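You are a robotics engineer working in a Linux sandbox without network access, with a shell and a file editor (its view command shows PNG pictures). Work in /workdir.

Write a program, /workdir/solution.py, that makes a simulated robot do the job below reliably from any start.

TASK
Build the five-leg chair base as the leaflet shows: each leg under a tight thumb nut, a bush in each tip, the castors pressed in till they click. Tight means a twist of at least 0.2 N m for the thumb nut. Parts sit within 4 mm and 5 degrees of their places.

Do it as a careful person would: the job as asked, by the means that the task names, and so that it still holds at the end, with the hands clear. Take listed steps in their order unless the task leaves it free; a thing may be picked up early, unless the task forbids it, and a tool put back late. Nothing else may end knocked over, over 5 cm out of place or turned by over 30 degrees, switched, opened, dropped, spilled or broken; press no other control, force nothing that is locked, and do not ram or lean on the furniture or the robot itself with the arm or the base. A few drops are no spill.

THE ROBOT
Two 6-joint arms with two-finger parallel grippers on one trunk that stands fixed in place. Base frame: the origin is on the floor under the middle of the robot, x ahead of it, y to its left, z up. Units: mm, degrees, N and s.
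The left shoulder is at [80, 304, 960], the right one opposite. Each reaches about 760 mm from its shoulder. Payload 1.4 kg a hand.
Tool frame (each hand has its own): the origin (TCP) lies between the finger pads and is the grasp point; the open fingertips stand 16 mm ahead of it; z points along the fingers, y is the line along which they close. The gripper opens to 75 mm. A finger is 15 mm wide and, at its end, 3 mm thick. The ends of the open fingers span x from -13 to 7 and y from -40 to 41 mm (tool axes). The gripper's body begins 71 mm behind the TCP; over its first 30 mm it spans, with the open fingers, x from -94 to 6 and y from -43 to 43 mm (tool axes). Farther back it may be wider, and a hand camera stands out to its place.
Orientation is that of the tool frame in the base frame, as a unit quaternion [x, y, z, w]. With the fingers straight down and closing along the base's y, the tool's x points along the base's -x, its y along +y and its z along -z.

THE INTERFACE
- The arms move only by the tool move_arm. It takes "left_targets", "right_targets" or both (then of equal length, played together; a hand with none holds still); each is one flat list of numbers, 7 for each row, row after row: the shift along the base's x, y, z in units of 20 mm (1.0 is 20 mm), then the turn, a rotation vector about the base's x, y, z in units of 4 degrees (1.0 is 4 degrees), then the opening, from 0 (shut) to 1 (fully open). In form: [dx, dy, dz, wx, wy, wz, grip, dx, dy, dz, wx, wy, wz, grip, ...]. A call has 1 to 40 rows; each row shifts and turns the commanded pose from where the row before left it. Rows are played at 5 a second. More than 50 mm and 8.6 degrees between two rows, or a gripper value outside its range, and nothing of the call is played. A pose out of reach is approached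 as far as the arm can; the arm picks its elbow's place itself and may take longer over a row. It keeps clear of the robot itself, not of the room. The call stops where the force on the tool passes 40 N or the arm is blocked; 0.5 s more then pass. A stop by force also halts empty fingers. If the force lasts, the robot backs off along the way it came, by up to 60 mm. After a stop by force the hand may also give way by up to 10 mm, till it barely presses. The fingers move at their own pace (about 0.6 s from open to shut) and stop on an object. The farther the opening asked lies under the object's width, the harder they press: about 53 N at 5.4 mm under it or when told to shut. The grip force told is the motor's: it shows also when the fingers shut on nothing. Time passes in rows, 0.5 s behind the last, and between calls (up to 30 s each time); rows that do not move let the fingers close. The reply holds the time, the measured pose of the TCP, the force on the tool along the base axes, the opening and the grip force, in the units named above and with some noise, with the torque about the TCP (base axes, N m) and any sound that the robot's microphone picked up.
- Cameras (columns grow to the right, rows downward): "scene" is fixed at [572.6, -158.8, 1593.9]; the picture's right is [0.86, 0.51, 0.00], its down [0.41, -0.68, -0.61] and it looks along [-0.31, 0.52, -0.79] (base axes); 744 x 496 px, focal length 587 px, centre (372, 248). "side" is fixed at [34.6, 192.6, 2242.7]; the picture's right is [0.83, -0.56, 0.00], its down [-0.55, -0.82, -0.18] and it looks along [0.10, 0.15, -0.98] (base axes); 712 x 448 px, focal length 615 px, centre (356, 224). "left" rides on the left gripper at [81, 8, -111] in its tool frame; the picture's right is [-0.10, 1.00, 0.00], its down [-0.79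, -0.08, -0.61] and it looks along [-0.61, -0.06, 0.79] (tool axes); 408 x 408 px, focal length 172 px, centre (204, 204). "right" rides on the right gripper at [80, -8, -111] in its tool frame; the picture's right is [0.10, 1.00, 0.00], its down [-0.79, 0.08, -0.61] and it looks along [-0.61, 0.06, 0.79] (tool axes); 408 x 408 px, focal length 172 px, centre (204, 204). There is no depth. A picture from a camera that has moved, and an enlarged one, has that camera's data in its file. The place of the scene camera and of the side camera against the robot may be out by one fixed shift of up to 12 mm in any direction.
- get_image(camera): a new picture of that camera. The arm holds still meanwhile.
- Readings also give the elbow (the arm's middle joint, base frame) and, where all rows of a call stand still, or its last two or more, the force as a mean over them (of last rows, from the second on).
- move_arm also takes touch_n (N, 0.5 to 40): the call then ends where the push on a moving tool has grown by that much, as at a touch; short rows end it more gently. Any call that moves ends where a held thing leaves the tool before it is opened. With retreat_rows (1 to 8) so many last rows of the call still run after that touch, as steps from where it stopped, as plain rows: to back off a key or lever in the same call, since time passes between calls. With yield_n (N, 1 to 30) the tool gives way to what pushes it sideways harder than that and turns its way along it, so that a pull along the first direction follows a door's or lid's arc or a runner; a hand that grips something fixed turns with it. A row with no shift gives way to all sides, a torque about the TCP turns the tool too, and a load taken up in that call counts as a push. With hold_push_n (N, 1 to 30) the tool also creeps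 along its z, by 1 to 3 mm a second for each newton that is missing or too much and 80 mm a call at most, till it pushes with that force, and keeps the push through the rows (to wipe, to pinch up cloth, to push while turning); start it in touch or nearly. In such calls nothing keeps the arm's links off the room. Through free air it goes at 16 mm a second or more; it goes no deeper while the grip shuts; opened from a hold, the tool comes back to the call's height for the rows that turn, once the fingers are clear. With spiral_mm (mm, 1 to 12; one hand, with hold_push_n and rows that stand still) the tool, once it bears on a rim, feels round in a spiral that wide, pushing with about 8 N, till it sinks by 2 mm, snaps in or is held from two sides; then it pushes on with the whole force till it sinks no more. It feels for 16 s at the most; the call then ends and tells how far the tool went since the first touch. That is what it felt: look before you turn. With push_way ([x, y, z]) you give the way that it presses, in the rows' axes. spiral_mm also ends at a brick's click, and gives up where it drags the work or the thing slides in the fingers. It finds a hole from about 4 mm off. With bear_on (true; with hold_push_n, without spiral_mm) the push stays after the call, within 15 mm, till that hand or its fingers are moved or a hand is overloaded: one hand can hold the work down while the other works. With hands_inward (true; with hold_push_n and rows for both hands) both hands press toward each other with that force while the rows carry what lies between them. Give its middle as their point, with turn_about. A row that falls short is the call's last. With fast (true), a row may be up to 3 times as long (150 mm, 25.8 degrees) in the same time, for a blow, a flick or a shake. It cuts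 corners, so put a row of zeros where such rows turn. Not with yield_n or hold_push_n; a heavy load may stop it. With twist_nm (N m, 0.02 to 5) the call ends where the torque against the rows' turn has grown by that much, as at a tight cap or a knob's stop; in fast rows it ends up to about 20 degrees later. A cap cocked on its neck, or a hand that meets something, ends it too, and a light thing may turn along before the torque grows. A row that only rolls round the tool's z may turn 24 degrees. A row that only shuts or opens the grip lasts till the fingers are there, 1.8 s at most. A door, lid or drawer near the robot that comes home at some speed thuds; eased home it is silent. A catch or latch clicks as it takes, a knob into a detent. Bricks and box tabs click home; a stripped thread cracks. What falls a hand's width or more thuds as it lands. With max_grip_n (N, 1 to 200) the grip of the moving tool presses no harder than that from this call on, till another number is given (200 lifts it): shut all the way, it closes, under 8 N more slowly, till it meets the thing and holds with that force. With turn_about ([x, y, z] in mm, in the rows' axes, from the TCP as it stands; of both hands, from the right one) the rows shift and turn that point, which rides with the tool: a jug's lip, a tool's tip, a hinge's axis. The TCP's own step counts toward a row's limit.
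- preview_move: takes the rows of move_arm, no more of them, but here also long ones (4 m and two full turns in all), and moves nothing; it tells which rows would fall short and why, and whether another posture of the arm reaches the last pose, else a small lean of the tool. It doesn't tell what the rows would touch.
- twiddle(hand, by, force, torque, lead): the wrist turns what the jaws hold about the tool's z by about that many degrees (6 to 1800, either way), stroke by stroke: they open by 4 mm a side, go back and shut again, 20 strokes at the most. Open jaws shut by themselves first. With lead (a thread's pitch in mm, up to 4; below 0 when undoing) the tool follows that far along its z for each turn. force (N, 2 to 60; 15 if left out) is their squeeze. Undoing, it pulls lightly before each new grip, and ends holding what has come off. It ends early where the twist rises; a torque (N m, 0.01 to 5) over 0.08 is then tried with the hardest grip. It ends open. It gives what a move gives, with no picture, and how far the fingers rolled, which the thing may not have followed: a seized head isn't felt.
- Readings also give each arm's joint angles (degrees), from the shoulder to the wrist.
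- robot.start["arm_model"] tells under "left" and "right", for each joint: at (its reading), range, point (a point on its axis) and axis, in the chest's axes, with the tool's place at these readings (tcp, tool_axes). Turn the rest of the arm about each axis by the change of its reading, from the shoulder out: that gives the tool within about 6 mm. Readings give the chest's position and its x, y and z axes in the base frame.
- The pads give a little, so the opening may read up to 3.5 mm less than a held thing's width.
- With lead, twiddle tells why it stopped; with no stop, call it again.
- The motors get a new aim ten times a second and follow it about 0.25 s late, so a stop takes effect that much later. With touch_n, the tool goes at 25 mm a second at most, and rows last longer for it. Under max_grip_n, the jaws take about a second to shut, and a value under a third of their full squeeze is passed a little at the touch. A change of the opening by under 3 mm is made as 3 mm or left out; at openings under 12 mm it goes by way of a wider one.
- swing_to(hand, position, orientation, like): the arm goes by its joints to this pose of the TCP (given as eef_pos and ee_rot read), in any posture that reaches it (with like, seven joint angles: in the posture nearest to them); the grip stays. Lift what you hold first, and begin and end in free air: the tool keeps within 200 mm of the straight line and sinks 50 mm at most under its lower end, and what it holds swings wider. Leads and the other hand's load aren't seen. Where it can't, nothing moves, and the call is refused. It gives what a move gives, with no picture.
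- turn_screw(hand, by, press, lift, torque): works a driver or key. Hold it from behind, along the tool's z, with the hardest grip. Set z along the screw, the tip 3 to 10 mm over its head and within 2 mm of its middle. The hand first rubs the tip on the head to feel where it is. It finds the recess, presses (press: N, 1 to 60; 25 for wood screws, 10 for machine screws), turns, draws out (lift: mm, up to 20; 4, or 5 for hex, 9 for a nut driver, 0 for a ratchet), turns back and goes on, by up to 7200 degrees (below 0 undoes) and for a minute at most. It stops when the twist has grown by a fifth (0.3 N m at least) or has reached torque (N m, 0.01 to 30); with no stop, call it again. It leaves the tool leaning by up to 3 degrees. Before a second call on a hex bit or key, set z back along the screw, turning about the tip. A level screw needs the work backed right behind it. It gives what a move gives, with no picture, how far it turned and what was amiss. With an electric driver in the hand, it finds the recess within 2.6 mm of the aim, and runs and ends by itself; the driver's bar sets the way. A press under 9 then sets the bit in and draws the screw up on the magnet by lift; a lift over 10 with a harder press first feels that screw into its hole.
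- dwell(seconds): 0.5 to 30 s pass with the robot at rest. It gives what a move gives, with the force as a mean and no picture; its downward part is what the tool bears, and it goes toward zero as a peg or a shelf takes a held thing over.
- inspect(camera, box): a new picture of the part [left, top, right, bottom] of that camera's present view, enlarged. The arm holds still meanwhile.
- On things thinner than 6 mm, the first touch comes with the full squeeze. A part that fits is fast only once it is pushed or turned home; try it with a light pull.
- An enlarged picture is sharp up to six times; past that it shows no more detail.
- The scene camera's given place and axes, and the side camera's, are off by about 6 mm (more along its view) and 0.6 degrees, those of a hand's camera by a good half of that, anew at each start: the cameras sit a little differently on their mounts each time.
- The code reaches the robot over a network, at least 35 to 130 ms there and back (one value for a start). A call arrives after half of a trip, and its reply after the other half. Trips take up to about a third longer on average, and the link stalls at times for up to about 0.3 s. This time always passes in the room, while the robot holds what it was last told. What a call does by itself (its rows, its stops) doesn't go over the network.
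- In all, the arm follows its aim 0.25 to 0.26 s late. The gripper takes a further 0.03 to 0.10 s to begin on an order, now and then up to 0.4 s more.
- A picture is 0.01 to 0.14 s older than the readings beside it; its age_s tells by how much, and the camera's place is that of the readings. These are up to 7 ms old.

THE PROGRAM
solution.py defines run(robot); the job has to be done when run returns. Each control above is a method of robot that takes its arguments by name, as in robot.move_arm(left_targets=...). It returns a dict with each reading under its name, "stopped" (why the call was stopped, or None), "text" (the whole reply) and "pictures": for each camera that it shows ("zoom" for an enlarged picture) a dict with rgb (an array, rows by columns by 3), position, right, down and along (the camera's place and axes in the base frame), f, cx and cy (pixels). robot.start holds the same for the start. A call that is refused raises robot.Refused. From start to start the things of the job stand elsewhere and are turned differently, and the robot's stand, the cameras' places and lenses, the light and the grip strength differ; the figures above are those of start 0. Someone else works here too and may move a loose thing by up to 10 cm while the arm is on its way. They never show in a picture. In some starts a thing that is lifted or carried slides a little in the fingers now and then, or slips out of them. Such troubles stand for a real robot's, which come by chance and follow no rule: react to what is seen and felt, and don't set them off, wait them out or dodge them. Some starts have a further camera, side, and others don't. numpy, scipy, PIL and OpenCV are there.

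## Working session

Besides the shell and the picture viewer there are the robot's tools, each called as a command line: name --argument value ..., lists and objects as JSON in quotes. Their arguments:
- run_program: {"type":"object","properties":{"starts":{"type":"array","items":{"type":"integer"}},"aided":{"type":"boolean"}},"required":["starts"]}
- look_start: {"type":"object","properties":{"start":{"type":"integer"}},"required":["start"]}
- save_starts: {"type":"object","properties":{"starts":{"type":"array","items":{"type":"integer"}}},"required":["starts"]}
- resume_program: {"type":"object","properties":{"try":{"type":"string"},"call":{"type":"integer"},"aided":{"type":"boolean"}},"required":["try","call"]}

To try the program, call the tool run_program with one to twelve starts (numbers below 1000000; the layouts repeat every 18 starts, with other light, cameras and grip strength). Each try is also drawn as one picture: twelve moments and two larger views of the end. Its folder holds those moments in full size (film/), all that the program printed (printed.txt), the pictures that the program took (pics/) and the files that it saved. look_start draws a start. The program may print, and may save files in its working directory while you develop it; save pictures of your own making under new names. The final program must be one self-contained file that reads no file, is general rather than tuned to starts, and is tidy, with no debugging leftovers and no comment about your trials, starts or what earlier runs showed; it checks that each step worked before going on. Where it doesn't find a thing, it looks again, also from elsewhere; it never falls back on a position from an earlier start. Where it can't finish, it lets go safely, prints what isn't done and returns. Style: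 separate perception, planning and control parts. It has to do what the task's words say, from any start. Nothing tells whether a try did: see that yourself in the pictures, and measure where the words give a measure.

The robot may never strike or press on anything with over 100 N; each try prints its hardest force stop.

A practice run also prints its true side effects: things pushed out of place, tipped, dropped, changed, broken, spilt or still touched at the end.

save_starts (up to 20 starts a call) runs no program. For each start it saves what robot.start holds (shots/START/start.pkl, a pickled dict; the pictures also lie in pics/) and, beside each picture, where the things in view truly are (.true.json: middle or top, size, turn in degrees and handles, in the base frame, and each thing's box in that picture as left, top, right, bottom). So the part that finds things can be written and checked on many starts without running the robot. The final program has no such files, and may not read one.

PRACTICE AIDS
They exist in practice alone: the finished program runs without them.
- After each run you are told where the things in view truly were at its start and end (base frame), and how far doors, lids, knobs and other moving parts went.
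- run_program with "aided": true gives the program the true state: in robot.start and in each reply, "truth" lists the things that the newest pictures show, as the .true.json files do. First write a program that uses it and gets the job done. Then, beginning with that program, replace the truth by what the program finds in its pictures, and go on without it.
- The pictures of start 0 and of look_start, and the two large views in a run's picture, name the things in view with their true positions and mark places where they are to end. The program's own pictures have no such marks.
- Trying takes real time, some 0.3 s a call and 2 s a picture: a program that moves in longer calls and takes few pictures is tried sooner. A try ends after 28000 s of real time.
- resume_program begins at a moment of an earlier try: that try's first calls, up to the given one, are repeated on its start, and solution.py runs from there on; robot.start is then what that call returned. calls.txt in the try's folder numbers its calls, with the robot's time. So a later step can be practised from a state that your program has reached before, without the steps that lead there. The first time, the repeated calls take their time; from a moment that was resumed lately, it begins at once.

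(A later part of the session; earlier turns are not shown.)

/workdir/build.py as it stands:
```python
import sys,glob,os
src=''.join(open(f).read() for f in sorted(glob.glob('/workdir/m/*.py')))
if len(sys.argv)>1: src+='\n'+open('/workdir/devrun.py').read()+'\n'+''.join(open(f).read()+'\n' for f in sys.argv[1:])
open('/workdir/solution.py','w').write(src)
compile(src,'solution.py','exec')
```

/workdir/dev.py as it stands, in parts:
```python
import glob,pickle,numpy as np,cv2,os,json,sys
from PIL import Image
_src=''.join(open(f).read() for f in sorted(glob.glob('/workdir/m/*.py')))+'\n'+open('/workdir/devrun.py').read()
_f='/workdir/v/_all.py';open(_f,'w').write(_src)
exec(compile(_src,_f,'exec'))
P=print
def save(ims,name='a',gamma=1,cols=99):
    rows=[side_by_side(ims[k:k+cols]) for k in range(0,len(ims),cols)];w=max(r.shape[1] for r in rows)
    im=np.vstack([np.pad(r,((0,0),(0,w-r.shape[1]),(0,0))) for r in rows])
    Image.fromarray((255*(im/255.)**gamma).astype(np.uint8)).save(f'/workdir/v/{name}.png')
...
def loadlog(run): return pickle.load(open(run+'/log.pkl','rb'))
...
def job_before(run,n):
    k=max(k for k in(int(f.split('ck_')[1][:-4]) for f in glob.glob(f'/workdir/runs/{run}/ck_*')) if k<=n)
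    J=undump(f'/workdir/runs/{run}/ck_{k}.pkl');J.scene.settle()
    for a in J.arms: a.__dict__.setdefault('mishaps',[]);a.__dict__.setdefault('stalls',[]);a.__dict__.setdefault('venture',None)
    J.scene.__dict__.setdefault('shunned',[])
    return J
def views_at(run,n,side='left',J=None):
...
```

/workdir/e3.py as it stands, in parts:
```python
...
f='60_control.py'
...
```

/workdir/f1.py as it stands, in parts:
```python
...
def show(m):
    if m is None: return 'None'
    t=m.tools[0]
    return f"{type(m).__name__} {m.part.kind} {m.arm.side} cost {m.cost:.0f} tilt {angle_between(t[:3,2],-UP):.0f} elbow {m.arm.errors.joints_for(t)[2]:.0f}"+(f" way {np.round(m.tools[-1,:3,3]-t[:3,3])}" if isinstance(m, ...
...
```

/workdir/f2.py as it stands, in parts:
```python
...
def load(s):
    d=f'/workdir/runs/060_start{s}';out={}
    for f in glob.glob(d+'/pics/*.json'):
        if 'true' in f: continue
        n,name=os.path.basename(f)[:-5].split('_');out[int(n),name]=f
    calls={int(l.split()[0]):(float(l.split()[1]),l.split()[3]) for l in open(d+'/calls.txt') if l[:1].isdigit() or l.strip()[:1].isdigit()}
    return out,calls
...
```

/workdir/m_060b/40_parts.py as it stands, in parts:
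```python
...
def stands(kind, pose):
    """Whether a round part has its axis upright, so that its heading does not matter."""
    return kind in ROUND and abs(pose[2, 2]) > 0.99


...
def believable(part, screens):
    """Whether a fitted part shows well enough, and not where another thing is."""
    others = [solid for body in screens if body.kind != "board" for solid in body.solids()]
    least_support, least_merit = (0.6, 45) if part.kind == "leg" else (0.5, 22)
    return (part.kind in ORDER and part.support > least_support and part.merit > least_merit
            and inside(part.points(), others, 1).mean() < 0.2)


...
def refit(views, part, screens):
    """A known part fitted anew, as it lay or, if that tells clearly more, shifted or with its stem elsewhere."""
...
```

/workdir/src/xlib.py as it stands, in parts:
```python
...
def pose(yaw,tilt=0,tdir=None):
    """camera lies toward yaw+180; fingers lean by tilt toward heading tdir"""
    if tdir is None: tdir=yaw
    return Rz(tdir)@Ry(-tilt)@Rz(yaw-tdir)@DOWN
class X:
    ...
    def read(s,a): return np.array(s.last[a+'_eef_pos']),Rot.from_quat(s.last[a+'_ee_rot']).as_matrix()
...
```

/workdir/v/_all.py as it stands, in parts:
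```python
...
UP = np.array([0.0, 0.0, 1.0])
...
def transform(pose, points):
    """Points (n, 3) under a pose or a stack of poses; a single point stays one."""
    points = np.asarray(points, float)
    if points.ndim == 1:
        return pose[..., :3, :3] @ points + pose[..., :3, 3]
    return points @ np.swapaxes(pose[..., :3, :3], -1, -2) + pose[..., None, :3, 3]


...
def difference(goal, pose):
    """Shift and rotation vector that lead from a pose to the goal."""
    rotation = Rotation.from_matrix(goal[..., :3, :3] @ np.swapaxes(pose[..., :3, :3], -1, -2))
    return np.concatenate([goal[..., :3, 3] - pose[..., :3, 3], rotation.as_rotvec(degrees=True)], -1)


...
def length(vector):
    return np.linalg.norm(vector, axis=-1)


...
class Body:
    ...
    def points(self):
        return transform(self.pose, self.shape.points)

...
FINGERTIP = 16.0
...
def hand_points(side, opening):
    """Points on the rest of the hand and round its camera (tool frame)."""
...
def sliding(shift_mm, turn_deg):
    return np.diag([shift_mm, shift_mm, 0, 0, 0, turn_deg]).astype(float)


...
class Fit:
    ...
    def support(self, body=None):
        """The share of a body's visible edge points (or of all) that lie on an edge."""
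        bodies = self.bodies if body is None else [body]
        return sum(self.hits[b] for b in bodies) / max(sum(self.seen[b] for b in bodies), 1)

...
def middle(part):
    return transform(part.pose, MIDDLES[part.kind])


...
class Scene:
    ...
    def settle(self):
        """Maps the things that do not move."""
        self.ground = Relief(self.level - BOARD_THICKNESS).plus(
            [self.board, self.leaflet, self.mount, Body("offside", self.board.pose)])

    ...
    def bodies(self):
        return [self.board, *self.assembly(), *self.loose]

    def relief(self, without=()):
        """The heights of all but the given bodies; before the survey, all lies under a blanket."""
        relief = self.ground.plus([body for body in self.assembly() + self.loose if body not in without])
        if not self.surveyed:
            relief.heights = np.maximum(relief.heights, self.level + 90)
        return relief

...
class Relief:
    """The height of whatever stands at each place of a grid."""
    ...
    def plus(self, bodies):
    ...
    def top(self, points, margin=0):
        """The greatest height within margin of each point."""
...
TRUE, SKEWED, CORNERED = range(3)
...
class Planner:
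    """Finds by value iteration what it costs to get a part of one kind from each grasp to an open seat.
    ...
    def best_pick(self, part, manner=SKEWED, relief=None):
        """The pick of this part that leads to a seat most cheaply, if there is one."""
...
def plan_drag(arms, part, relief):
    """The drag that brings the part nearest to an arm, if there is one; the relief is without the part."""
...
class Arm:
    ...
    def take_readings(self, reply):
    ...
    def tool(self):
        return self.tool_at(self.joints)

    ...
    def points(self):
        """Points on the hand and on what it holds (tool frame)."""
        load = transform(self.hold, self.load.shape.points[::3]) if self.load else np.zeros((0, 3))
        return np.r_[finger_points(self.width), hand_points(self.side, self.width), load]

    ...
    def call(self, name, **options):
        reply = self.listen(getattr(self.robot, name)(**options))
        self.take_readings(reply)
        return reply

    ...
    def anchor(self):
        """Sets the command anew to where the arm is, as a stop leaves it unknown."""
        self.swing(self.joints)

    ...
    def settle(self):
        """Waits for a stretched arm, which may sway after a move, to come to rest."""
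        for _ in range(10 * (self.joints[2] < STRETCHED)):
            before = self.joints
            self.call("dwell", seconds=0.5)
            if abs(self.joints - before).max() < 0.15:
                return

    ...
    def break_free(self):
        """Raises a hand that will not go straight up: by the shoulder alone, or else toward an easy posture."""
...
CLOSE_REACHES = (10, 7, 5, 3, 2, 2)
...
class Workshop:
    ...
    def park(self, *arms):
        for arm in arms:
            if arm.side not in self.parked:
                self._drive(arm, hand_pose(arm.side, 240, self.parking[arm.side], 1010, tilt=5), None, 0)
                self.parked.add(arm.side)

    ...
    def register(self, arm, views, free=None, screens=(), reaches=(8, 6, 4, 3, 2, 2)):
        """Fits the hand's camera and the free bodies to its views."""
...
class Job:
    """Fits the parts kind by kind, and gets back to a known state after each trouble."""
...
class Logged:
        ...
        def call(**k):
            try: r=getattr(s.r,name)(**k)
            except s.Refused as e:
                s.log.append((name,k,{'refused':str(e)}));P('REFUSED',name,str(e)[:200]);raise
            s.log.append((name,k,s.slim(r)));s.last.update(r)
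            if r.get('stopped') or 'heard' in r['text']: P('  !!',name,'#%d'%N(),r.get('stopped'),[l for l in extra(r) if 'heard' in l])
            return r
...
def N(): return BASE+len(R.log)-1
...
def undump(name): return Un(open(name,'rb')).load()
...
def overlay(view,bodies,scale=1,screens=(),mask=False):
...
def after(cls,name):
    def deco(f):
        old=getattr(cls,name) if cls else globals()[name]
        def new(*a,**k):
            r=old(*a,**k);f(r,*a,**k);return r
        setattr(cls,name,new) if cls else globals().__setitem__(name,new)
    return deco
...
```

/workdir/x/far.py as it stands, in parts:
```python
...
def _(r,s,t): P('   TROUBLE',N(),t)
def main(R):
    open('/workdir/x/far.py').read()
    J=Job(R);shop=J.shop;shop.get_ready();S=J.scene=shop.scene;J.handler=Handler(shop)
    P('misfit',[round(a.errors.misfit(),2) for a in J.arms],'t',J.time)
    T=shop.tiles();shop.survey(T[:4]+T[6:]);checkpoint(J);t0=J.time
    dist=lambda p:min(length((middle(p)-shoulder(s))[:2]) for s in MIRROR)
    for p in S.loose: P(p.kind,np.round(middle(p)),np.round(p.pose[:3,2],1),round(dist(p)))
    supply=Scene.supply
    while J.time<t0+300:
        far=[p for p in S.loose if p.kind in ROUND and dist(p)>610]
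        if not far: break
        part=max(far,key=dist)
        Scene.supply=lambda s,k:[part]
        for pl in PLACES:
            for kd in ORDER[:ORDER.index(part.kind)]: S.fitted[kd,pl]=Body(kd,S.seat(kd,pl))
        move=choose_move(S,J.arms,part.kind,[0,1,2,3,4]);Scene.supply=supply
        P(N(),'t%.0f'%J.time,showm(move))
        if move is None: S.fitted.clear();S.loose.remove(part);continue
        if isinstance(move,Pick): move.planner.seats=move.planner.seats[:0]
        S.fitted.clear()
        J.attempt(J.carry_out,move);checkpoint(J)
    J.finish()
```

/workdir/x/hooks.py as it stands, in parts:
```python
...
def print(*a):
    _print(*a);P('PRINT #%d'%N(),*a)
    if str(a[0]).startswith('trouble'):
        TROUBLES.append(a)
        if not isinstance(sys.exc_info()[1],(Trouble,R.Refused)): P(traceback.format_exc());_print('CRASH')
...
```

```bash
cd /workdir; python - <<'EOF'
s=open('x/far.py').read()
a=s.index("    J=Job(R);");b=s.index("    dist=lambda")
s=s[:a]+'''    import glob
    d=min(glob.glob('/workdir/runs/062_start*'),key=lambda d:abs(np.array(pickle.load(open(d+'/log.pkl','rb'))[0][2]['pictures']['scene']['position'])-R.start['pictures']['scene']['position']).sum())
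    J=undump(min(glob.glob(d+'/ck_*'),key=lambda f:int(f.split('ck_')[1][:-4])));P(d)
    shop,S=J.shop,J.scene;S.settle();shop.parked.clear()
    for arm in J.arms: arm.take_readings(R.start);arm.correction=np.eye(4);arm.anchor()
    J.arms[1].break_free();J.arms[1].call('dwell',seconds=.5);P('broke free',J.arms[1].joints)
    shop.park(*J.arms);t0=J.time+60
'''+s[b:]
s=s.replace("dist(p)>610","dist(p)>680").replace("        part=max(far,key=dist)\n","        part=max(far,key=dist);J.counts['x']+=1\n")
s=s.replace("def main(R):","""@after(Arm,'settle')
def _(r,s):
    k=0
    while R.log[-1-k][0]=='dwell': k+=1
    if k>1: P('      settled after',k,[e[2][s.side+'_eef_pos'][2] for e in R.log[-1-k:]])
@after(Handler,'drag')
def _(r,s,d): P('   dragged',N(),d.weight,np.round(middle(d.part)),np.round(d.part.pose[:3,2],1))
def main(R):""")
open('x/far2.py','w').write(s)
EOF
python build.py x/far2.py; grep -n "dwell" m_0*/* x/*.py x/old/* 2>/dev/null | head -3; python - <<'EOF'
from dev import *
J=undump('runs/062_start132/ck_99.pkl');print(J.arms[0].robot,J.shop.robot,J.handler.scene is J.scene)
EOF
```

```text
x/far2.py:19:    while R.log[-1-k][0]=='dwell': k+=1
x/far2.py:30:    J.arms[1].break_free();J.arms[1].call('dwell',seconds=.5);P('broke free',J.arms[1].joints)
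x/j1.py:6:    def dwell(tag,s):
None None True
```

run_program --starts '[132,136,140]' --aided true

```text
start 132: the program ran to its end; ended at 413 s after 145 calls; force stops 0; side effects: none; picture: runs/063_start132/film.png
truly, at the start (base frame, mm): base hub middle [490.0, 250.0, 779.0], turned -90.0 degrees; base leg middle [345.0, 594.0, 760.0], turned -90.0 degrees; castor bush middle [325.0, -60.0, 760.0], turned -90.0 degrees; base leg middle [409.0, 594.0, 760.0], turned -90.0 degrees; castor bush middle [660.0, -149.0, 760.0], turned 172.0 degrees; base leg middle [473.0, 594.0, 760.0], turned -90.0 degrees; castor bush middle [429.0, -74.0, 760.0], turned 45.0 degrees; base leg middle [537.0, 594.0, 760.0], turned -90.0 degrees; castor bush middle [553.0, -60.0, 760.0], turned -90.0 degrees; base leg middle [601.0, 594.0, 760.0], turned -90.0 degrees; castor bush middle [511.0, -72.0, 760.0], turned -23.0 degrees; thumb nut middle [325.0, 0.0, 757.0], turned -90.0 degrees; braked castor middle [296.0, -175.0, 773.0], turned 5.0 degrees; thumb nut middle [411.0, 16.0, 757.0], turned -17.0 degrees; braked castor middle [416.0, -130.0, 788.0], turned 0.0 degrees; thumb nut middle [462.0, 4.0, 757.0], turned 40.0 degrees
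truly, at the end (base frame, mm): base hub middle [487.0, 249.0, 779.0], turned -90.0 degrees; base leg middle [344.0, 594.0, 760.0], turned -90.0 degrees; castor bush middle [319.0, -60.0, 760.0], turned -90.0 degrees; base leg middle [408.0, 594.0, 760.0], turned -90.0 degrees; castor bush middle [651.0, -155.0, 760.0], turned 170.0 degrees; base leg middle [472.0, 593.0, 760.0], turned -90.0 degrees; castor bush middle [423.0, -75.0, 760.0], turned 45.0 degrees; base leg middle [536.0, 593.0, 760.0], turned -90.0 degrees; castor bush middle [547.0, -61.0, 760.0], turned -90.0 degrees; base leg middle [600.0, 592.0, 760.0], turned -90.0 degrees; castor bush middle [505.0, -73.0, 760.0], turned -24.0 degrees; thumb nut middle [319.0, 0.0, 757.0], turned -90.0 degrees; braked castor middle [289.0, -174.0, 773.0], turned 5.0 degrees; thumb nut middle [406.0, 16.0, 757.0], turned -17.0 degrees; braked castor middle [409.0, -131.0, 788.0], turned 0.0 degrees; thumb nut middle [457.0, 3.0, 757.0], turned 40.0 degrees
trouble at 116 s: the nut did not follow the fingers
trouble at 314 s: the nut did not follow the fingers
not done: 5 of the 5 places lack their leg
not done: 5 of the 5 places lack their nut
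not done: 5 of the 5 places lack their bush
not done: 5 of the 5 places lack their castor

start 136: the program ran to its end; ended at 258 s after 113 calls; force stops 0; side effects: none; picture: runs/063_start136/film.png
truly, at the start (base frame, mm): base hub middle [490.0, 250.0, 779.0], turned -90.0 degrees; base leg middle [345.0, 594.0, 760.0], turned -90.0 degrees; castor bush middle [349.0, -53.0, 760.0], turned -78.0 degrees; base leg middle [409.0, 594.0, 760.0], turned -90.0 degrees; castor bush middle [409.0, -80.0, 760.0], turned 124.0 degrees; base leg middle [473.0, 594.0, 760.0], turned -90.0 degrees; castor bush middle [477.0, -60.0, 760.0], turned -90.0 degrees; base leg middle [537.0, 594.0, 760.0], turned -90.0 degrees; castor bush middle [528.0, -60.0, 760.0], turned -61.0 degrees; base leg middle [595.0, 621.0, 760.0], turned -92.0 degrees; castor bush middle [759.0, -92.0, 751.0], turned -40.0 degrees; thumb nut middle [325.0, 0.0, 757.0], turned -90.0 degrees; braked castor middle [461.0, -210.0, 770.0], turned 64.0 degrees; thumb nut middle [376.0, 6.0, 757.0], turned -55.0 degrees; braked castor middle [416.0, -130.0, 788.0], turned 0.0 degrees; thumb nut middle [455.0, -13.0, 757.0], turned -31.0 degrees
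truly, at the end (base frame, mm): base hub middle [490.0, 250.0, 779.0], turned -90.0 degrees; base leg middle [355.0, 597.0, 760.0], turned -84.0 degrees; castor bush middle [349.0, -53.0, 760.0], turned -77.0 degrees; base leg middle [409.0, 594.0, 760.0], turned -90.0 degrees; castor bush middle [409.0, -80.0, 760.0], turned 124.0 degrees; base leg middle [473.0, 594.0, 760.0], turned -90.0 degrees; castor bush middle [477.0, -60.0, 760.0], turned -90.0 degrees; base leg middle [537.0, 594.0, 760.0], turned -90.0 degrees; castor bush middle [528.0, -60.0, 760.0], turned -61.0 degrees; base leg middle [595.0, 621.0, 760.0], turned -92.0 degrees; castor bush middle [508.0, -14.0, 760.0], turned -9.0 degrees; thumb nut middle [325.0, 0.0, 757.0], turned -90.0 degrees; braked castor middle [461.0, -210.0, 770.0], turned 64.0 degrees; thumb nut middle [376.0, 6.0, 757.0], turned -55.0 degrees; braked castor middle [416.0, -130.0, 788.0], turned 0.0 degrees; thumb nut middle [455.0, -14.0, 757.0], turned -31.0 degrees
trouble at 164 s: the hand met something on its way down
not done: 5 of the 5 places lack their leg
not done: 5 of the 5 places lack their nut
not done: 5 of the 5 places lack their bush
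not done: 5 of the 5 places lack their castor

start 140: the program ran to its end; ended at 463 s after 145 calls; force stops 1, the hardest at 40 N; side effects: none; picture: runs/063_start140/film.png
truly, at the start (base frame, mm): base hub middle [490.0, 200.0, 779.0], turned -90.0 degrees; base leg middle [345.0, 544.0, 760.0], turned -90.0 degrees; castor bush middle [310.0, -109.0, 760.0], turned -117.0 degrees; base leg middle [409.0, 544.0, 760.0], turned -90.0 degrees; castor bush middle [377.0, -109.0, 760.0], turned 138.0 degrees; base leg middle [473.0, 544.0, 760.0], turned -90.0 degrees; castor bush middle [459.0, -123.0, 760.0], turned -113.0 degrees; base leg middle [553.0, 562.0, 760.0], turned -93.0 degrees; castor bush middle [750.0, -60.0, 751.0], turned -167.0 degrees; base leg middle [601.0, 544.0, 760.0], turned -90.0 degrees; castor bush middle [720.0, 4.0, 750.0], turned 119.0 degrees; thumb nut middle [319.0, -63.0, 757.0], turned -179.0 degrees; braked castor middle [340.0, -180.0, 788.0], turned 0.0 degrees; thumb nut middle [376.0, -60.0, 757.0], turned -33.0 degrees; braked castor middle [416.0, -180.0, 788.0], turned 0.0 degrees; thumb nut middle [444.0, -40.0, 757.0], turned -16.0 degrees
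truly, at the end (base frame, mm): base hub middle [490.0, 200.0, 779.0], turned -90.0 degrees; base leg middle [345.0, 544.0, 760.0], turned -90.0 degrees; castor bush middle [310.0, -109.0, 760.0], turned -117.0 degrees; base leg middle [409.0, 544.0, 760.0], turned -90.0 degrees; castor bush middle [377.0, -109.0, 760.0], turned 138.0 degrees; base leg middle [473.0, 544.0, 760.0], turned -90.0 degrees; castor bush middle [459.0, -123.0, 760.0], turned -113.0 degrees; base leg middle [553.0, 562.0, 760.0], turned -93.0 degrees; castor bush middle [728.0, -115.0, 751.0], turned -167.0 degrees; base leg middle [601.0, 544.0, 760.0], turned -90.0 degrees; castor bush middle [708.0, -10.0, 750.0], turned -121.0 degrees; thumb nut middle [319.0, -63.0, 757.0], turned -179.0 degrees; braked castor middle [340.0, -180.0, 788.0], turned 0.0 degrees; thumb nut middle [376.0, -60.0, 757.0], turned -33.0 degrees; braked castor middle [416.0, -180.0, 788.0], turned 0.0 degrees; thumb nut middle [444.0, -40.0, 757.0], turned -16.0 degrees
trouble at 46 s: the bush did not follow the fingers
trouble at 141 s: the bush is not where it was
trouble at 250 s: the bush did not follow the fingers
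trouble at 359 s: the bush is not where it was
not done: 5 of the 5 places lack their leg
not done: 5 of the 5 places lack their nut
not done: 5 of the 5 places lack their bush
not done: 5 of the 5 places lack their castor
```

```bash
cd /workdir; for s in 132 136 140; do echo == $s; grep -v "^CK\|^leg\|^castor\|^nut\|^bush" runs/063_start$s/out.txt | cut -c1-220; done
```

```text
== 132
/workdir/runs/062_start132
broke free [-33.98  -6.77  91.87  82.76  90.78 -33.71]
6 t11 Pick castor at [707. -93. 770.] up [-0.5  0.5  0.7] right cost 27 tilt 59 elbow 53 w 50.0 1
      approach 11 [ 0.3 -3.1  2.4] elbow 55
      approach 12 [ 0.7 -0.6  0.6] elbow 55
   grasped 13 True w 48.9 tool-plan [ 0.9 -1.8  1.9 -0.8 -0.8 -0.6]
   up 16 hold-guess [-14.9 -12.9  -3.8  11.7  -6.6 -31.4]
      approach 20 [1.1 0.9 6.6] elbow 69
      approach 21 [-0.1  0.7  6.1] elbow 69
      approach 22 [ 0.6 -0.4  6.4] elbow 70
      approach 23 [-0.3 -1.5  6.1] elbow 70
      approach 24 [-0.2  0.1  6. ] elbow 69
      approach 25 [-0.8 -0.7  5.8] elbow 70
      approach 26 [-0.3  1.   5.3] elbow 69
31 t82 Drag nut at [735. -46. 753.] up [0. 0. 1.] right cost 59 tilt 59 elbow 35 w 0  way [-35.  -3.   0.]
      approach 35 [-2.8 -2.9 -6.8] elbow 38
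      approach 37 [1.2 0.1 3.1] elbow 35
   TROUBLE 43 the nut did not follow the fingers
68 t180 Pick nut at [636. -72. 762.] up [0. 0. 1.] right cost 6 tilt 50 elbow 52 w 26.2 1
      approach 72 [ 1.2 -2.5  0. ] elbow 52
      approach 73 [-0.3  0.4  0.4] elbow 52
   grasped 74 True w 25.4 tool-plan [ 1.3 -0.7  1.2  0.1 -0.4 -0.4]
   up 77 hold-guess [-0.3  0.1 -0.  -0.   0.9  0. ]
      approach 81 [-2.1 -0.1  0.1] elbow 120
      approach 82 [0.3 0.8 0.1] elbow 119
87 t245 Drag nut at [736. -46. 753.] up [0. 0. 1.] right cost 68 tilt 58 elbow 31 w 0  way [-20.  -2.   0.]
      settled after 2 [770.2, 770.0, 769.7]
      approach 94 [ 1.3 -2.8 -1.9] elbow 29
      approach 96 [ 0.6 -0.1  2.4] elbow 30
   dragged 102 5.5 [736. -45. 755.] [-0.  0.  1.]
102 t283 Drag nut at [736. -45. 755.] up [-0.  0.  1.] right cost 64 tilt 59 elbow 34 w 0  way [-20.  -2.   0.]
      approach 108 [ 0.3 -0.8 -2.3] elbow 33
      approach 110 [ 0.  -0.8 -0.2] elbow 33
   TROUBLE 116 the nut did not follow the fingers
END t413 cpu160 rss377
== 136
/workdir/runs/062_start136
broke free [25.48 -4.11 88.9  83.92 89.11 25.28]
6 t11 Pick castor at [ 654. -122.  805.] up [0. 0. 1.] right cost 7 tilt 40 elbow 56 w 48.6 1
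      approach 11 [ 1.2 -1.2  1.4] elbow 50
      approach 12 [ 0.2 -0.4 -0.8] elbow 51
   grasped 13 True w 50.4 tool-plan [2.  3.5 2.5 1.8 1.3 0.2]
   up 16 hold-guess [-3.7  4.   3.8 -1.7 -6.6  5.3]
      approach 20 [ 2.3 -0.9  1.3] elbow 60
      approach 21 [ 0.5 -0.7  1.6] elbow 61
26 t58 Drag bush at [765. -83. 759.] up [0. 0. 1.] right cost 51 tilt 60 elbow 33 w 0  way [-23. -44.   0.]
      approach 32 [ 0.1 -1.4 -0.6] elbow 33
      approach 34 [ 0.4 -0.9  1.2] elbow 32
   dragged 40 4.0 [ 743. -124.  753.] [-0.4 -0.9  0.2]
40 t89 Pick bush at [ 743. -124.  753.] up [-0.4 -0.9  0.2] right cost 34 tilt 57 elbow 39 w 24.1 2
      approach 44 [-0.6 -2.7 -0.9] elbow 37
      approach 45 [ 1.4 -0.2  1.2] elbow 37
   grasped 46 True w 21.6 tool-plan [ 2.5 -2.1  2.2  0.1 -0.3  0.5]
   up 49 hold-guess [ -0.3   7.9   0.4 -20.9   0.8 -14.4]
      approach 53 [ 0.6 -0.3  0.1] elbow 83
58 t128 Pick nut at [695.  17. 760.] up [0. 0. 1.] left cost 18 tilt 50 elbow 48 w 26.2 0
      approach 64 [-0.2  1.3  0.8] elbow 45
   grasped 65 True w 25.5 tool-plan [ 1.3  2.4  2.7 -0.   0.5  0.1]
   up 68 hold-guess [ 0.  -0.3 -0.7  0.1  5.4 -0.1]
      approach 72 [ 6.7  2.5 14.6] elbow 128
   TROUBLE 72 the hand met something on its way down
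      approach 81 [-1.3  1.   1.8] elbow 128
      approach 82 [-0.5  0.1  1.5] elbow 128
END t258 cpu81 rss361
== 140
/workdir/runs/062_start140
broke free [26.82 -2.29 96.17 74.37 89.27 26.8 ]
6 t12 Drag bush at [733.  -1. 753.] up [ 1.  -0.1  0.2] right cost 18 tilt 58 elbow 39 w 0  way [ -5. -50.   0.]
      approach 11 [-0.9 -1.4 -2.7] elbow 37
      approach 13 [ 0.4 -0.2  0.4] elbow 36
   TROUBLE 19 the bush did not follow the fingers
44 t108 Pick bush at [756. -64. 760.] up [0. 0. 1.] right cost 47 tilt 60 elbow 40 w 24.1 2
   TROUBLE 47 the bush is not where it was
72 t201 Drag bush at [729.  -6. 753.] up [ 0.9 -0.3  0.2] right cost 18 tilt 59 elbow 45 w 0  way [ -5. -50.   0.]
      approach 76 [0.9 0.2 1.2] elbow 43
      approach 77 [0.1 0.3 1.5] elbow 43
   TROUBLE 82 the bush did not follow the fingers
107 t310 Pick bush at [720. -18. 753.] up [ 0.8 -0.5  0.2] left cost 71 tilt 53 elbow 27 w 24.1 2
  !! dwell #111 stopped (left hand): the force on the tool passed its limit at 40 N (the readings are from after the stop); the commanded pose is now the measured one []
      settled after 3 [821.7, 776.3, 791.6, 791.5]
   TROUBLE 115 the bush is not where it was
END t463 cpu237 rss365
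```

```bash
cd /workdir; cat > h1.py <<'EOF'
from dev import *
ims=[]
for run,n,xy in (('063_start140',47,(756,-64)),('063_start140',115,(720,-18)),('062_start140',161,(733,-1))):
    J,arm,V=views_at(run,n);S=J.scene
    part=min(S.loose,key=lambda p:length(middle(p)[:2]-xy));before=part.pose
    P(run,n,np.round(arm.joints,1),np.round(arm.tool[:3,3]))
    ims.append(overlay(V[1],[S.board,part]))
    free={part:sliding(4,0 if stands(part.kind,part.pose) else 5)};c0=V[0].camera.pose
    f=J.shop.register(arm,V[:1],free);P('  wide',np.round(difference(V[0].camera.pose,c0),1),round(f.support(),2),round(f.support(part),2),np.round(difference(part.pose,before),1))
    ims.append(overlay(V[0],[S.board,S.hub,part]))
    f=J.shop.register(arm,V,free,reaches=CLOSE_REACHES);P('  close',np.round(difference(V[0].camera.pose,c0),1),round(f.support(),2),round(f.support(part),2),np.round(difference(part.pose,before),1))
    ims.append(overlay(V[1],[S.board,part]))
    S.loose.remove(part);screens=[S.mount,*S.bodies()];found=refit(V[-1:],part,screens)
    P('  refit',round(found.support,2),round(found.merit),believable(found,screens),np.round(difference(found.pose,before),1))
    ims.append(overlay(V[1],[found],screens=screens))
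save([cv2.resize(i,(400,400)) for i in ims],'a',.8,4)
EOF
python h1.py; grep -n "^def believable" -A16 m/40_parts.py; grep -n "^def refit" -A14 m/40_parts.py; grep -n "^def identify" -A32 m/40_parts.py
```

```text
063_start140 47 [ 18.8  76.7  41.6   0.4  76.8 -49.8] [746. -69. 803.]
  wide [ 2.9 -2.6  0.7  0.1 -0.2  0.1] 0.67 0.26 [ 5.7 -5.7  0.   0.   0.   0. ]
  close [ 3.  -3.9  0.3  0.2 -0.1  0.1] 0.59 0.22 [ 7.2 -9.4  0.   0.   0.   0. ]
  refit 0.1 -26 False [ 7.1 -9.4  0.   0.   0.   0. ]
063_start140 115 [27.5 82.4 29.4 12.1 98.5 25. ] [702. -13. 769.]
  wide [-0.3  0.4 -0.2  0.2  0.1  0. ] 0.73 0.58 [-8.6 -0.   0.   0.   0.   6.4]
  close [-0.9  0.6  0.   0.1  0.2  0.1] 0.62 0.48 [-14.9  -0.5   0.    0.   -0.    9. ]
  refit 0.51 24 True [-9.  -2.7  0.   0.  -0.   9.8]
062_start140 161 [25.4 81.6 28.4 14.3 93.  13. ] [708.   7. 779.]
  wide [-3.4  2.1 -2.1  0.2  0.2  0. ] 0.68 0.51 [-10.4   5.6   0.   -0.   -0.   -6.2]
  close [-7.   2.4 -2.   0.   0.1  0.1] 0.61 0.45 [-11.3   6.3   0.   -0.    0.   -7.9]
  refit 0.45 29 False [-7.8  6.   0.  -0.  -0.  -8.1]
166:def believable(part, screens):
167-    """Whether a fitted part shows well enough, and not where another thing is."""
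168-    others = [solid for body in screens if body.kind != "board" for solid in body.solids()]
169-    least_support, least_merit = (0.6, 45) if part.kind == "leg" else (0.5, 22)
170-    return (part.kind in ORDER and part.support > least_support and part.merit > least_merit
171-            and inside(part.points(), others, 1).mean() < 0.2)
172-
173-
174-def identify(views, place, floor, screens, again=True):
175-    """The part that shows round a place on the floor, or None; a doubtful one is sought again round itself."""
176-    rated = {thing: guesses(views, thing, place, 32 if thing == "wheels" else 14, floor)
177-             for thing in ("leg", "nut", "bush", "wheels")}
178-    enough = max(0.5 * max(found[0][0] for found in rated.values()), 14)
179-    parts = [best_guess(views, thing, [pose for score, pose in found[:3] if score > 0.75 * found[0][0]], screens)
180-             for thing, found in rated.items() if found[0][0] > enough]
181-    best = most_telling(parts)
182-    if again and best and best.kind in ROUND and 0.4 < best.support < 0.72:
187:def refit(views, part, screens):
188-    """A known part fitted anew, as it lay or, if that tells clearly more, shifted or with its stem elsewhere."""
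189-    if part.kind == "castor":
190-        found = fit_part(views, "castor", part.pose, np.diag([4, 4, 1, 2, 2, 6]), screens)
191-        if part.pose[2, 2] > 0.97:
192-            return found
193-        other = castor_on(views, found.pose @ shift(*CASTOR_AXLE), screens)
194-        better = other.merit > found.merit + 15 and could_lie(other.pose[None], screens)[0]
195-        return other if better or is_racked(other.pose, screens) else found
196-    found = best_guess(views, part.kind, [part.pose], screens)
197-    if found.support > 0.75:
198-        return found
199-    x, y = grid(*[np.arange(-14, 14.1, 2.0)] * 2)
200-    poses = about_upright(middle(part), np.zeros(1) if stands(part.kind, part.pose) else np.arange(-8, 9, 2.0))
201-    shifted = best_rated(views, part.kind, poses @ part.pose, np.c_[x, y, 0 * x])
174:def identify(views, place, floor, screens, again=True):
175-    """The part that shows round a place on the floor, or None; a doubtful one is sought again round itself."""
176-    rated = {thing: guesses(views, thing, place, 32 if thing == "wheels" else 14, floor)
177-             for thing in ("leg", "nut", "bush", "wheels")}
178-    enough = max(0.5 * max(found[0][0] for found in rated.values()), 14)
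179-    parts = [best_guess(views, thing, [pose for score, pose in found[:3] if score > 0.75 * found[0][0]], screens)
180-             for thing, found in rated.items() if found[0][0] > enough]
181-    best = most_telling(parts)
182-    if again and best and best.kind in ROUND and 0.4 < best.support < 0.72:
183-        parts.append(identify(views, np.r_[middle(best)[:2], place[2]], floor, screens, False))
184-    return most_telling(part for part in parts if part and believable(part, screens))
185-
186-
187-def refit(views, part, screens):
188-    """A known part fitted anew, as it lay or, if that tells clearly more, shifted or with its stem elsewhere."""
189-    if part.kind == "castor":
190-        found = fit_part(views, "castor", part.pose, np.diag([4, 4, 1, 2, 2, 6]), screens)
191-        if part.pose[2, 2] > 0.97:
192-            return found
193-        other = castor_on(views, found.pose @ shift(*CASTOR_AXLE), screens)
194-        better = other.merit > found.merit + 15 and could_lie(other.pose[None], screens)[0]
195-        return other if better or is_racked(other.pose, screens) else found
196-    found = best_guess(views, part.kind, [part.pose], screens)
197-    if found.support > 0.75:
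198-        return found
199-    x, y = grid(*[np.arange(-14, 14.1, 2.0)] * 2)
200-    poses = about_upright(middle(part), np.zeros(1) if stands(part.kind, part.pose) else np.arange(-8, 9, 2.0))
201-    shifted = best_rated(views, part.kind, poses @ part.pose, np.c_[x, y, 0 * x])
202-    return most_telling([found, best_guess(views, part.kind, shifted, screens)])
203-
204-
205-def held_part(views, kind, tool, holds, screens):
206-    """The part in the fingers, from guesses at its pose in the tool frame; if they fit badly, from a search."""
```

View /workdir/v/a.png

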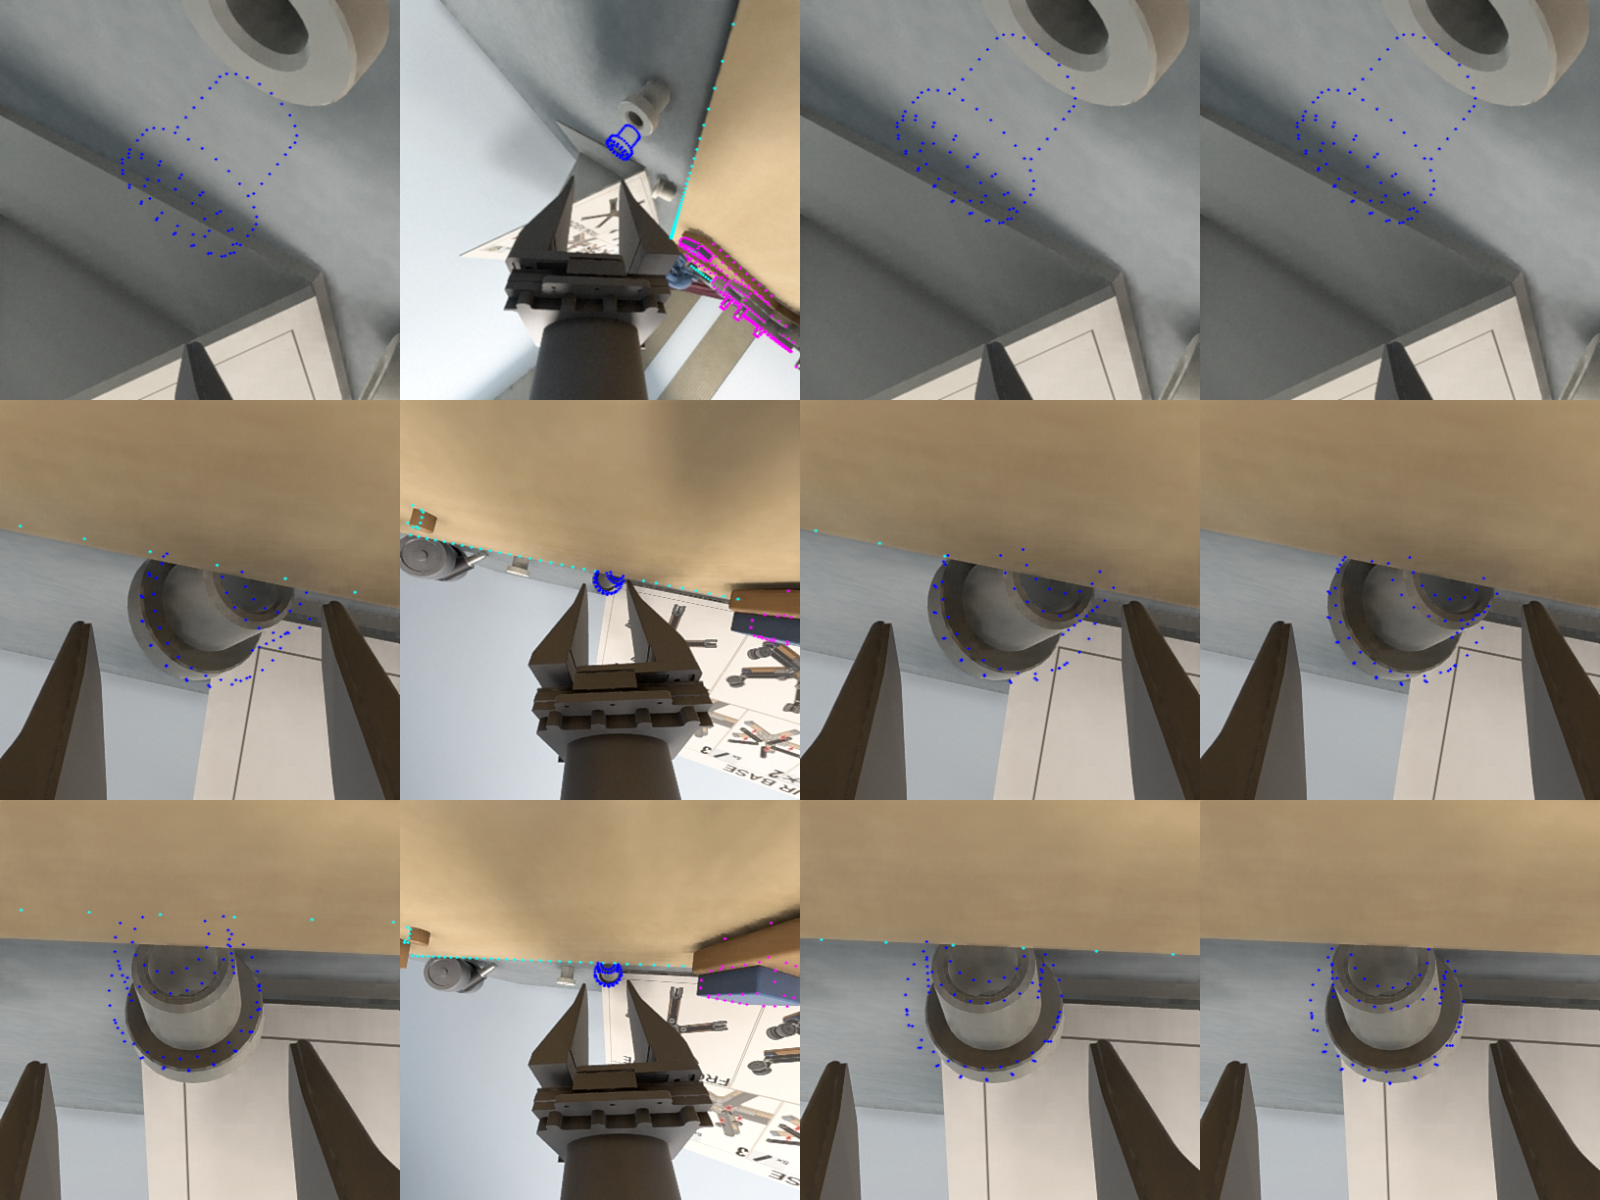

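```bash
cd /workdir; cat > h2.py <<'EOF'
from dev import *
for run,ck,ns in (('063_start132',31,range(32,43)),('063_start132',87,range(88,102)),('063_start132',102,range(103,116)),('063_start140',44,[]),('063_start140',72,range(73,81))):
    if not ns: continue
    L=loadlog('runs/'+run);J=job_before(run,ck);S=J.scene;arm=J.arms[1]
    part=min(S.loose,key=lambda p:length(middle(p)[:2]-([735,-46] if '132' in run else [729,-6])));rel=S.relief(without=[part])
    P(run,ck,'part top',round(part.points()[:,2].max(),1),'level',round(S.level,1))
    for n in ns:
        name,arg,r=L[n]
        if name=='move_arm':
            q=arm.joints;arm.take_readings(r);arm.sense=np.where(abs(arm.joints-q)>.2,np.sign(arm.joints-q),arm.sense);T=arm.tool
            H=transform(T,hand_points('right',0));g=H[:,2]-rel.top(H,3);k=g.argmin()
            P('  ',n,'tip',np.round(transform(T,FINGERTIP*UP)-middle(part)*[1,1,0],1),'hand gap',round(g[k],1),'at',np.round(H[k]),'tool pt',np.round(hand_points('right',0)[k]),'F',np.round(arm.force),'elbow',round(arm.joints[2]))
        elif name=='inspect':
            J2,a2,V=views_at(run,n,J=J);J.shop.register(a2,V[:1])
EOF
python h2.py
```

```text
063_start132 31 part top 757.8 level 750.8
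   32 tip [  0.2  -2.7 775.6] hand gap 28.0 at [615.   7. 779.] tool pt [-94.  46. -66.] F [-14.  -7.   3.] elbow 36
   35 tip [ -3.3  -5.8 759.2] hand gap 12.2 at [611.   4. 763.] tool pt [-94.  46. -66.] F [-12.  -6.   5.] elbow 38
   36 tip [  0.8  -2.9 763. ] hand gap 14.5 at [ 542. -118.  840.] tool pt [  -3.   40. -200.] F [-1. -0.  3.] elbow 35
   38 tip [  0.8  -3.2 759.1] hand gap 10.1 at [615.   7. 761.] tool pt [-94.  46. -66.] F [ 0. -0.  3.] elbow 35
   40 tip [-36.5 -12.  752. ] hand gap 4.9 at [578.  -1. 756.] tool pt [-94.  46. -66.] F [12.  4. -1.] elbow 60
   41 tip [-33.9 -11.3 781.9] hand gap 27.2 at [645. -61. 794.] tool pt [-16.  18. -36.] F [11.  5. -6.] elbow 61
063_start132 87 part top 757.8 level 750.8
   88 tip [ -2.3   2.6 776.4] hand gap 28.8 at [ 544. -118.  856.] tool pt [  -3.  -40. -200.] F [-12.  -3.   4.] elbow 34
   92 tip [ -1.    1.5 764.8] hand gap 17.5 at [ 546. -120.  846.] tool pt [  -3.  -40. -200.] F [-1. -1.  4.] elbow 29
   95 tip [ -0.7   1.4 763.3] hand gap 14.8 at [ 545. -119.  843.] tool pt [  -3.  -40. -200.] F [ 0. -1.  4.] elbow 30
   97 tip [  1.1   1.3 760.1] hand gap 8.3 at [ 544. -116.  836.] tool pt [  -3.  -40. -200.] F [4. 0. 3.] elbow 31
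   99 tip [-20.3  -6.3 753.3] hand gap 1.9 at [ 620. -149.  778.] tool pt [ -60.  -46. -100.] F [15.  3. -1.] elbow 50
   100 tip [-19.6  -6.7 784.9] hand gap 33.9 at [ 621. -150.  810.] tool pt [ -60.  -46. -100.] F [13.  4. -5.] elbow 52
063_start132 102 part top 760.0 level 750.8
   103 tip [ -1.7   3.3 777.3] hand gap 28.2 at [ 542. -116.  855.] tool pt [  -3.  -40. -200.] F [-15.  -4.   4.] elbow 35
   107 tip [ -0.9   0.2 764.6] hand gap 15.2 at [ 543. -118.  843.] tool pt [  -3.  -40. -200.] F [4. 1. 2.] elbow 33
   109 tip [ -1.1   0.1 760.7] hand gap 12.5 at [ 543. -118.  839.] tool pt [  -3.  -40. -200.] F [ 1. -1.  3.] elbow 33
   111 tip [  0.6  -0.4 759.5] hand gap 8.6 at [ 542. -116.  835.] tool pt [  -3.  -40. -200.] F [2. 1. 4.] elbow 34
   113 tip [-18.5  -7.1 754.5] hand gap -0.2 at [ 620. -148.  776.] tool pt [ -60.  -46. -100.] F [20.  5. -5.] elbow 51
   114 tip [-18.2  -7.6 786.9] hand gap 31.4 at [ 620. -148.  807.] tool pt [ -60.  -46. -100.] F [12.  3. -5.] elbow 54
063_start140 72 part top 765.2 level 749.8
   73 tip [  7.    2.9 780.6] hand gap 33.5 at [612.  44. 783.] tool pt [-94.  46. -66.] F [-12.  -8.   4.] elbow 47
   76 tip [ 10.8   4.7 767.8] hand gap 21.2 at [616.  47. 771.] tool pt [-94.  46. -66.] F [ 0. -0.  3.] elbow 43
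   77 tip [ 10.3   4.4 762.7] hand gap 16.0 at [615.  46. 766.] tool pt [-94.  46. -66.] F [ 1. -0.  3.] elbow 43
   78 tip [ 12.4   4.5 762.2] hand gap 13.3 at [618.  47. 763.] tool pt [-94.  46. -66.] F [ 0. -1.  4.] elbow 43
   79 tip [ -0.8 -48.5 743.4] hand gap -1.3 at [645. -98. 748.] tool pt [  7.  46. -66.] F [13.  8. -5.] elbow 62
   80 tip [ -0.9 -48.2 773.5] hand gap 28.7 at [644. -98. 779.] tool pt [  7.  46. -66.] F [10.  5. -5.] elbow 64
```

```bash
cd /workdir; cat > h3.py <<'EOF'
from f1 import *
for run,n,xy in (('063_start132',87,(735,-46)),('063_start140',107,(720,-18))):
    J=job_before(run,n);S=J.scene
    for a in J.arms: a.mishaps=[]
    part=min(S.loose,key=lambda p:length(middle(p)[:2]-xy))
    pl=Planner(S,J.arms,part.kind,[],True);others=[o for o in S.loose if o is not part]
    for nm,rel,rel2 in (('all',None,S.relief(without=[part])),('alone',S.relief(without=others),S.relief(without=S.loose))):
        P(run,nm,show(pl.best_pick(part,SKEWED,rel)),'|',show(pl.best_pick(part,CORNERED,rel)),'|',show(plan_drag(J.arms,part,rel2)),'| right only',show(plan_drag(J.arms[1:],part,rel2)))
    P('bare',show(plan_drag(J.arms,part,Relief(S.level-9))), 'leaflet only',show(plan_drag(J.arms,part,Relief(S.level-9).plus([S.leaflet]))),'board only',show(plan_drag(J.arms,part,Relief(S.level-9).plus([S.board]))))
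    pl=Planner(S,J.arms[1:],part.kind,[],True);P('right',show(pl.best_pick(part,CORNERED)),show(pl.best_pick(part,CORNERED,S.relief(without=others))))
EOF
python h3.py
```

```text
063_start132 all None | None | Drag nut right cost 58 tilt 59 elbow 33 way [-35.  -3.   0.] | right only Drag nut right cost 58 tilt 59 elbow 33 way [-35.  -3.   0.]
063_start132 alone None | None | Drag nut right cost 53 tilt 62 elbow 36 way [-35.  -3.   0.] | right only Drag nut right cost 53 tilt 62 elbow 36 way [-35.  -3.   0.]
bare Drag nut right cost 41 tilt 64 elbow 35 way [-47. -18.   0.] leaflet only Drag nut right cost 41 tilt 64 elbow 35 way [-47. -18.   0.] board only Drag nut right cost 53 tilt 62 elbow 36 way [-35.  -3.   0.]
right None None
063_start140 all None | Pick bush left cost 47 tilt 53 elbow 27 | None | right only None
063_start140 alone None | Pick bush left cost 47 tilt 53 elbow 27 | None | right only None
bare Drag bush right cost 2 tilt 54 elbow 46 way [-46. -20.   0.] leaflet only Drag bush right cost 2 tilt 54 elbow 46 way [-46. -20.   0.] board only None
right None None
```

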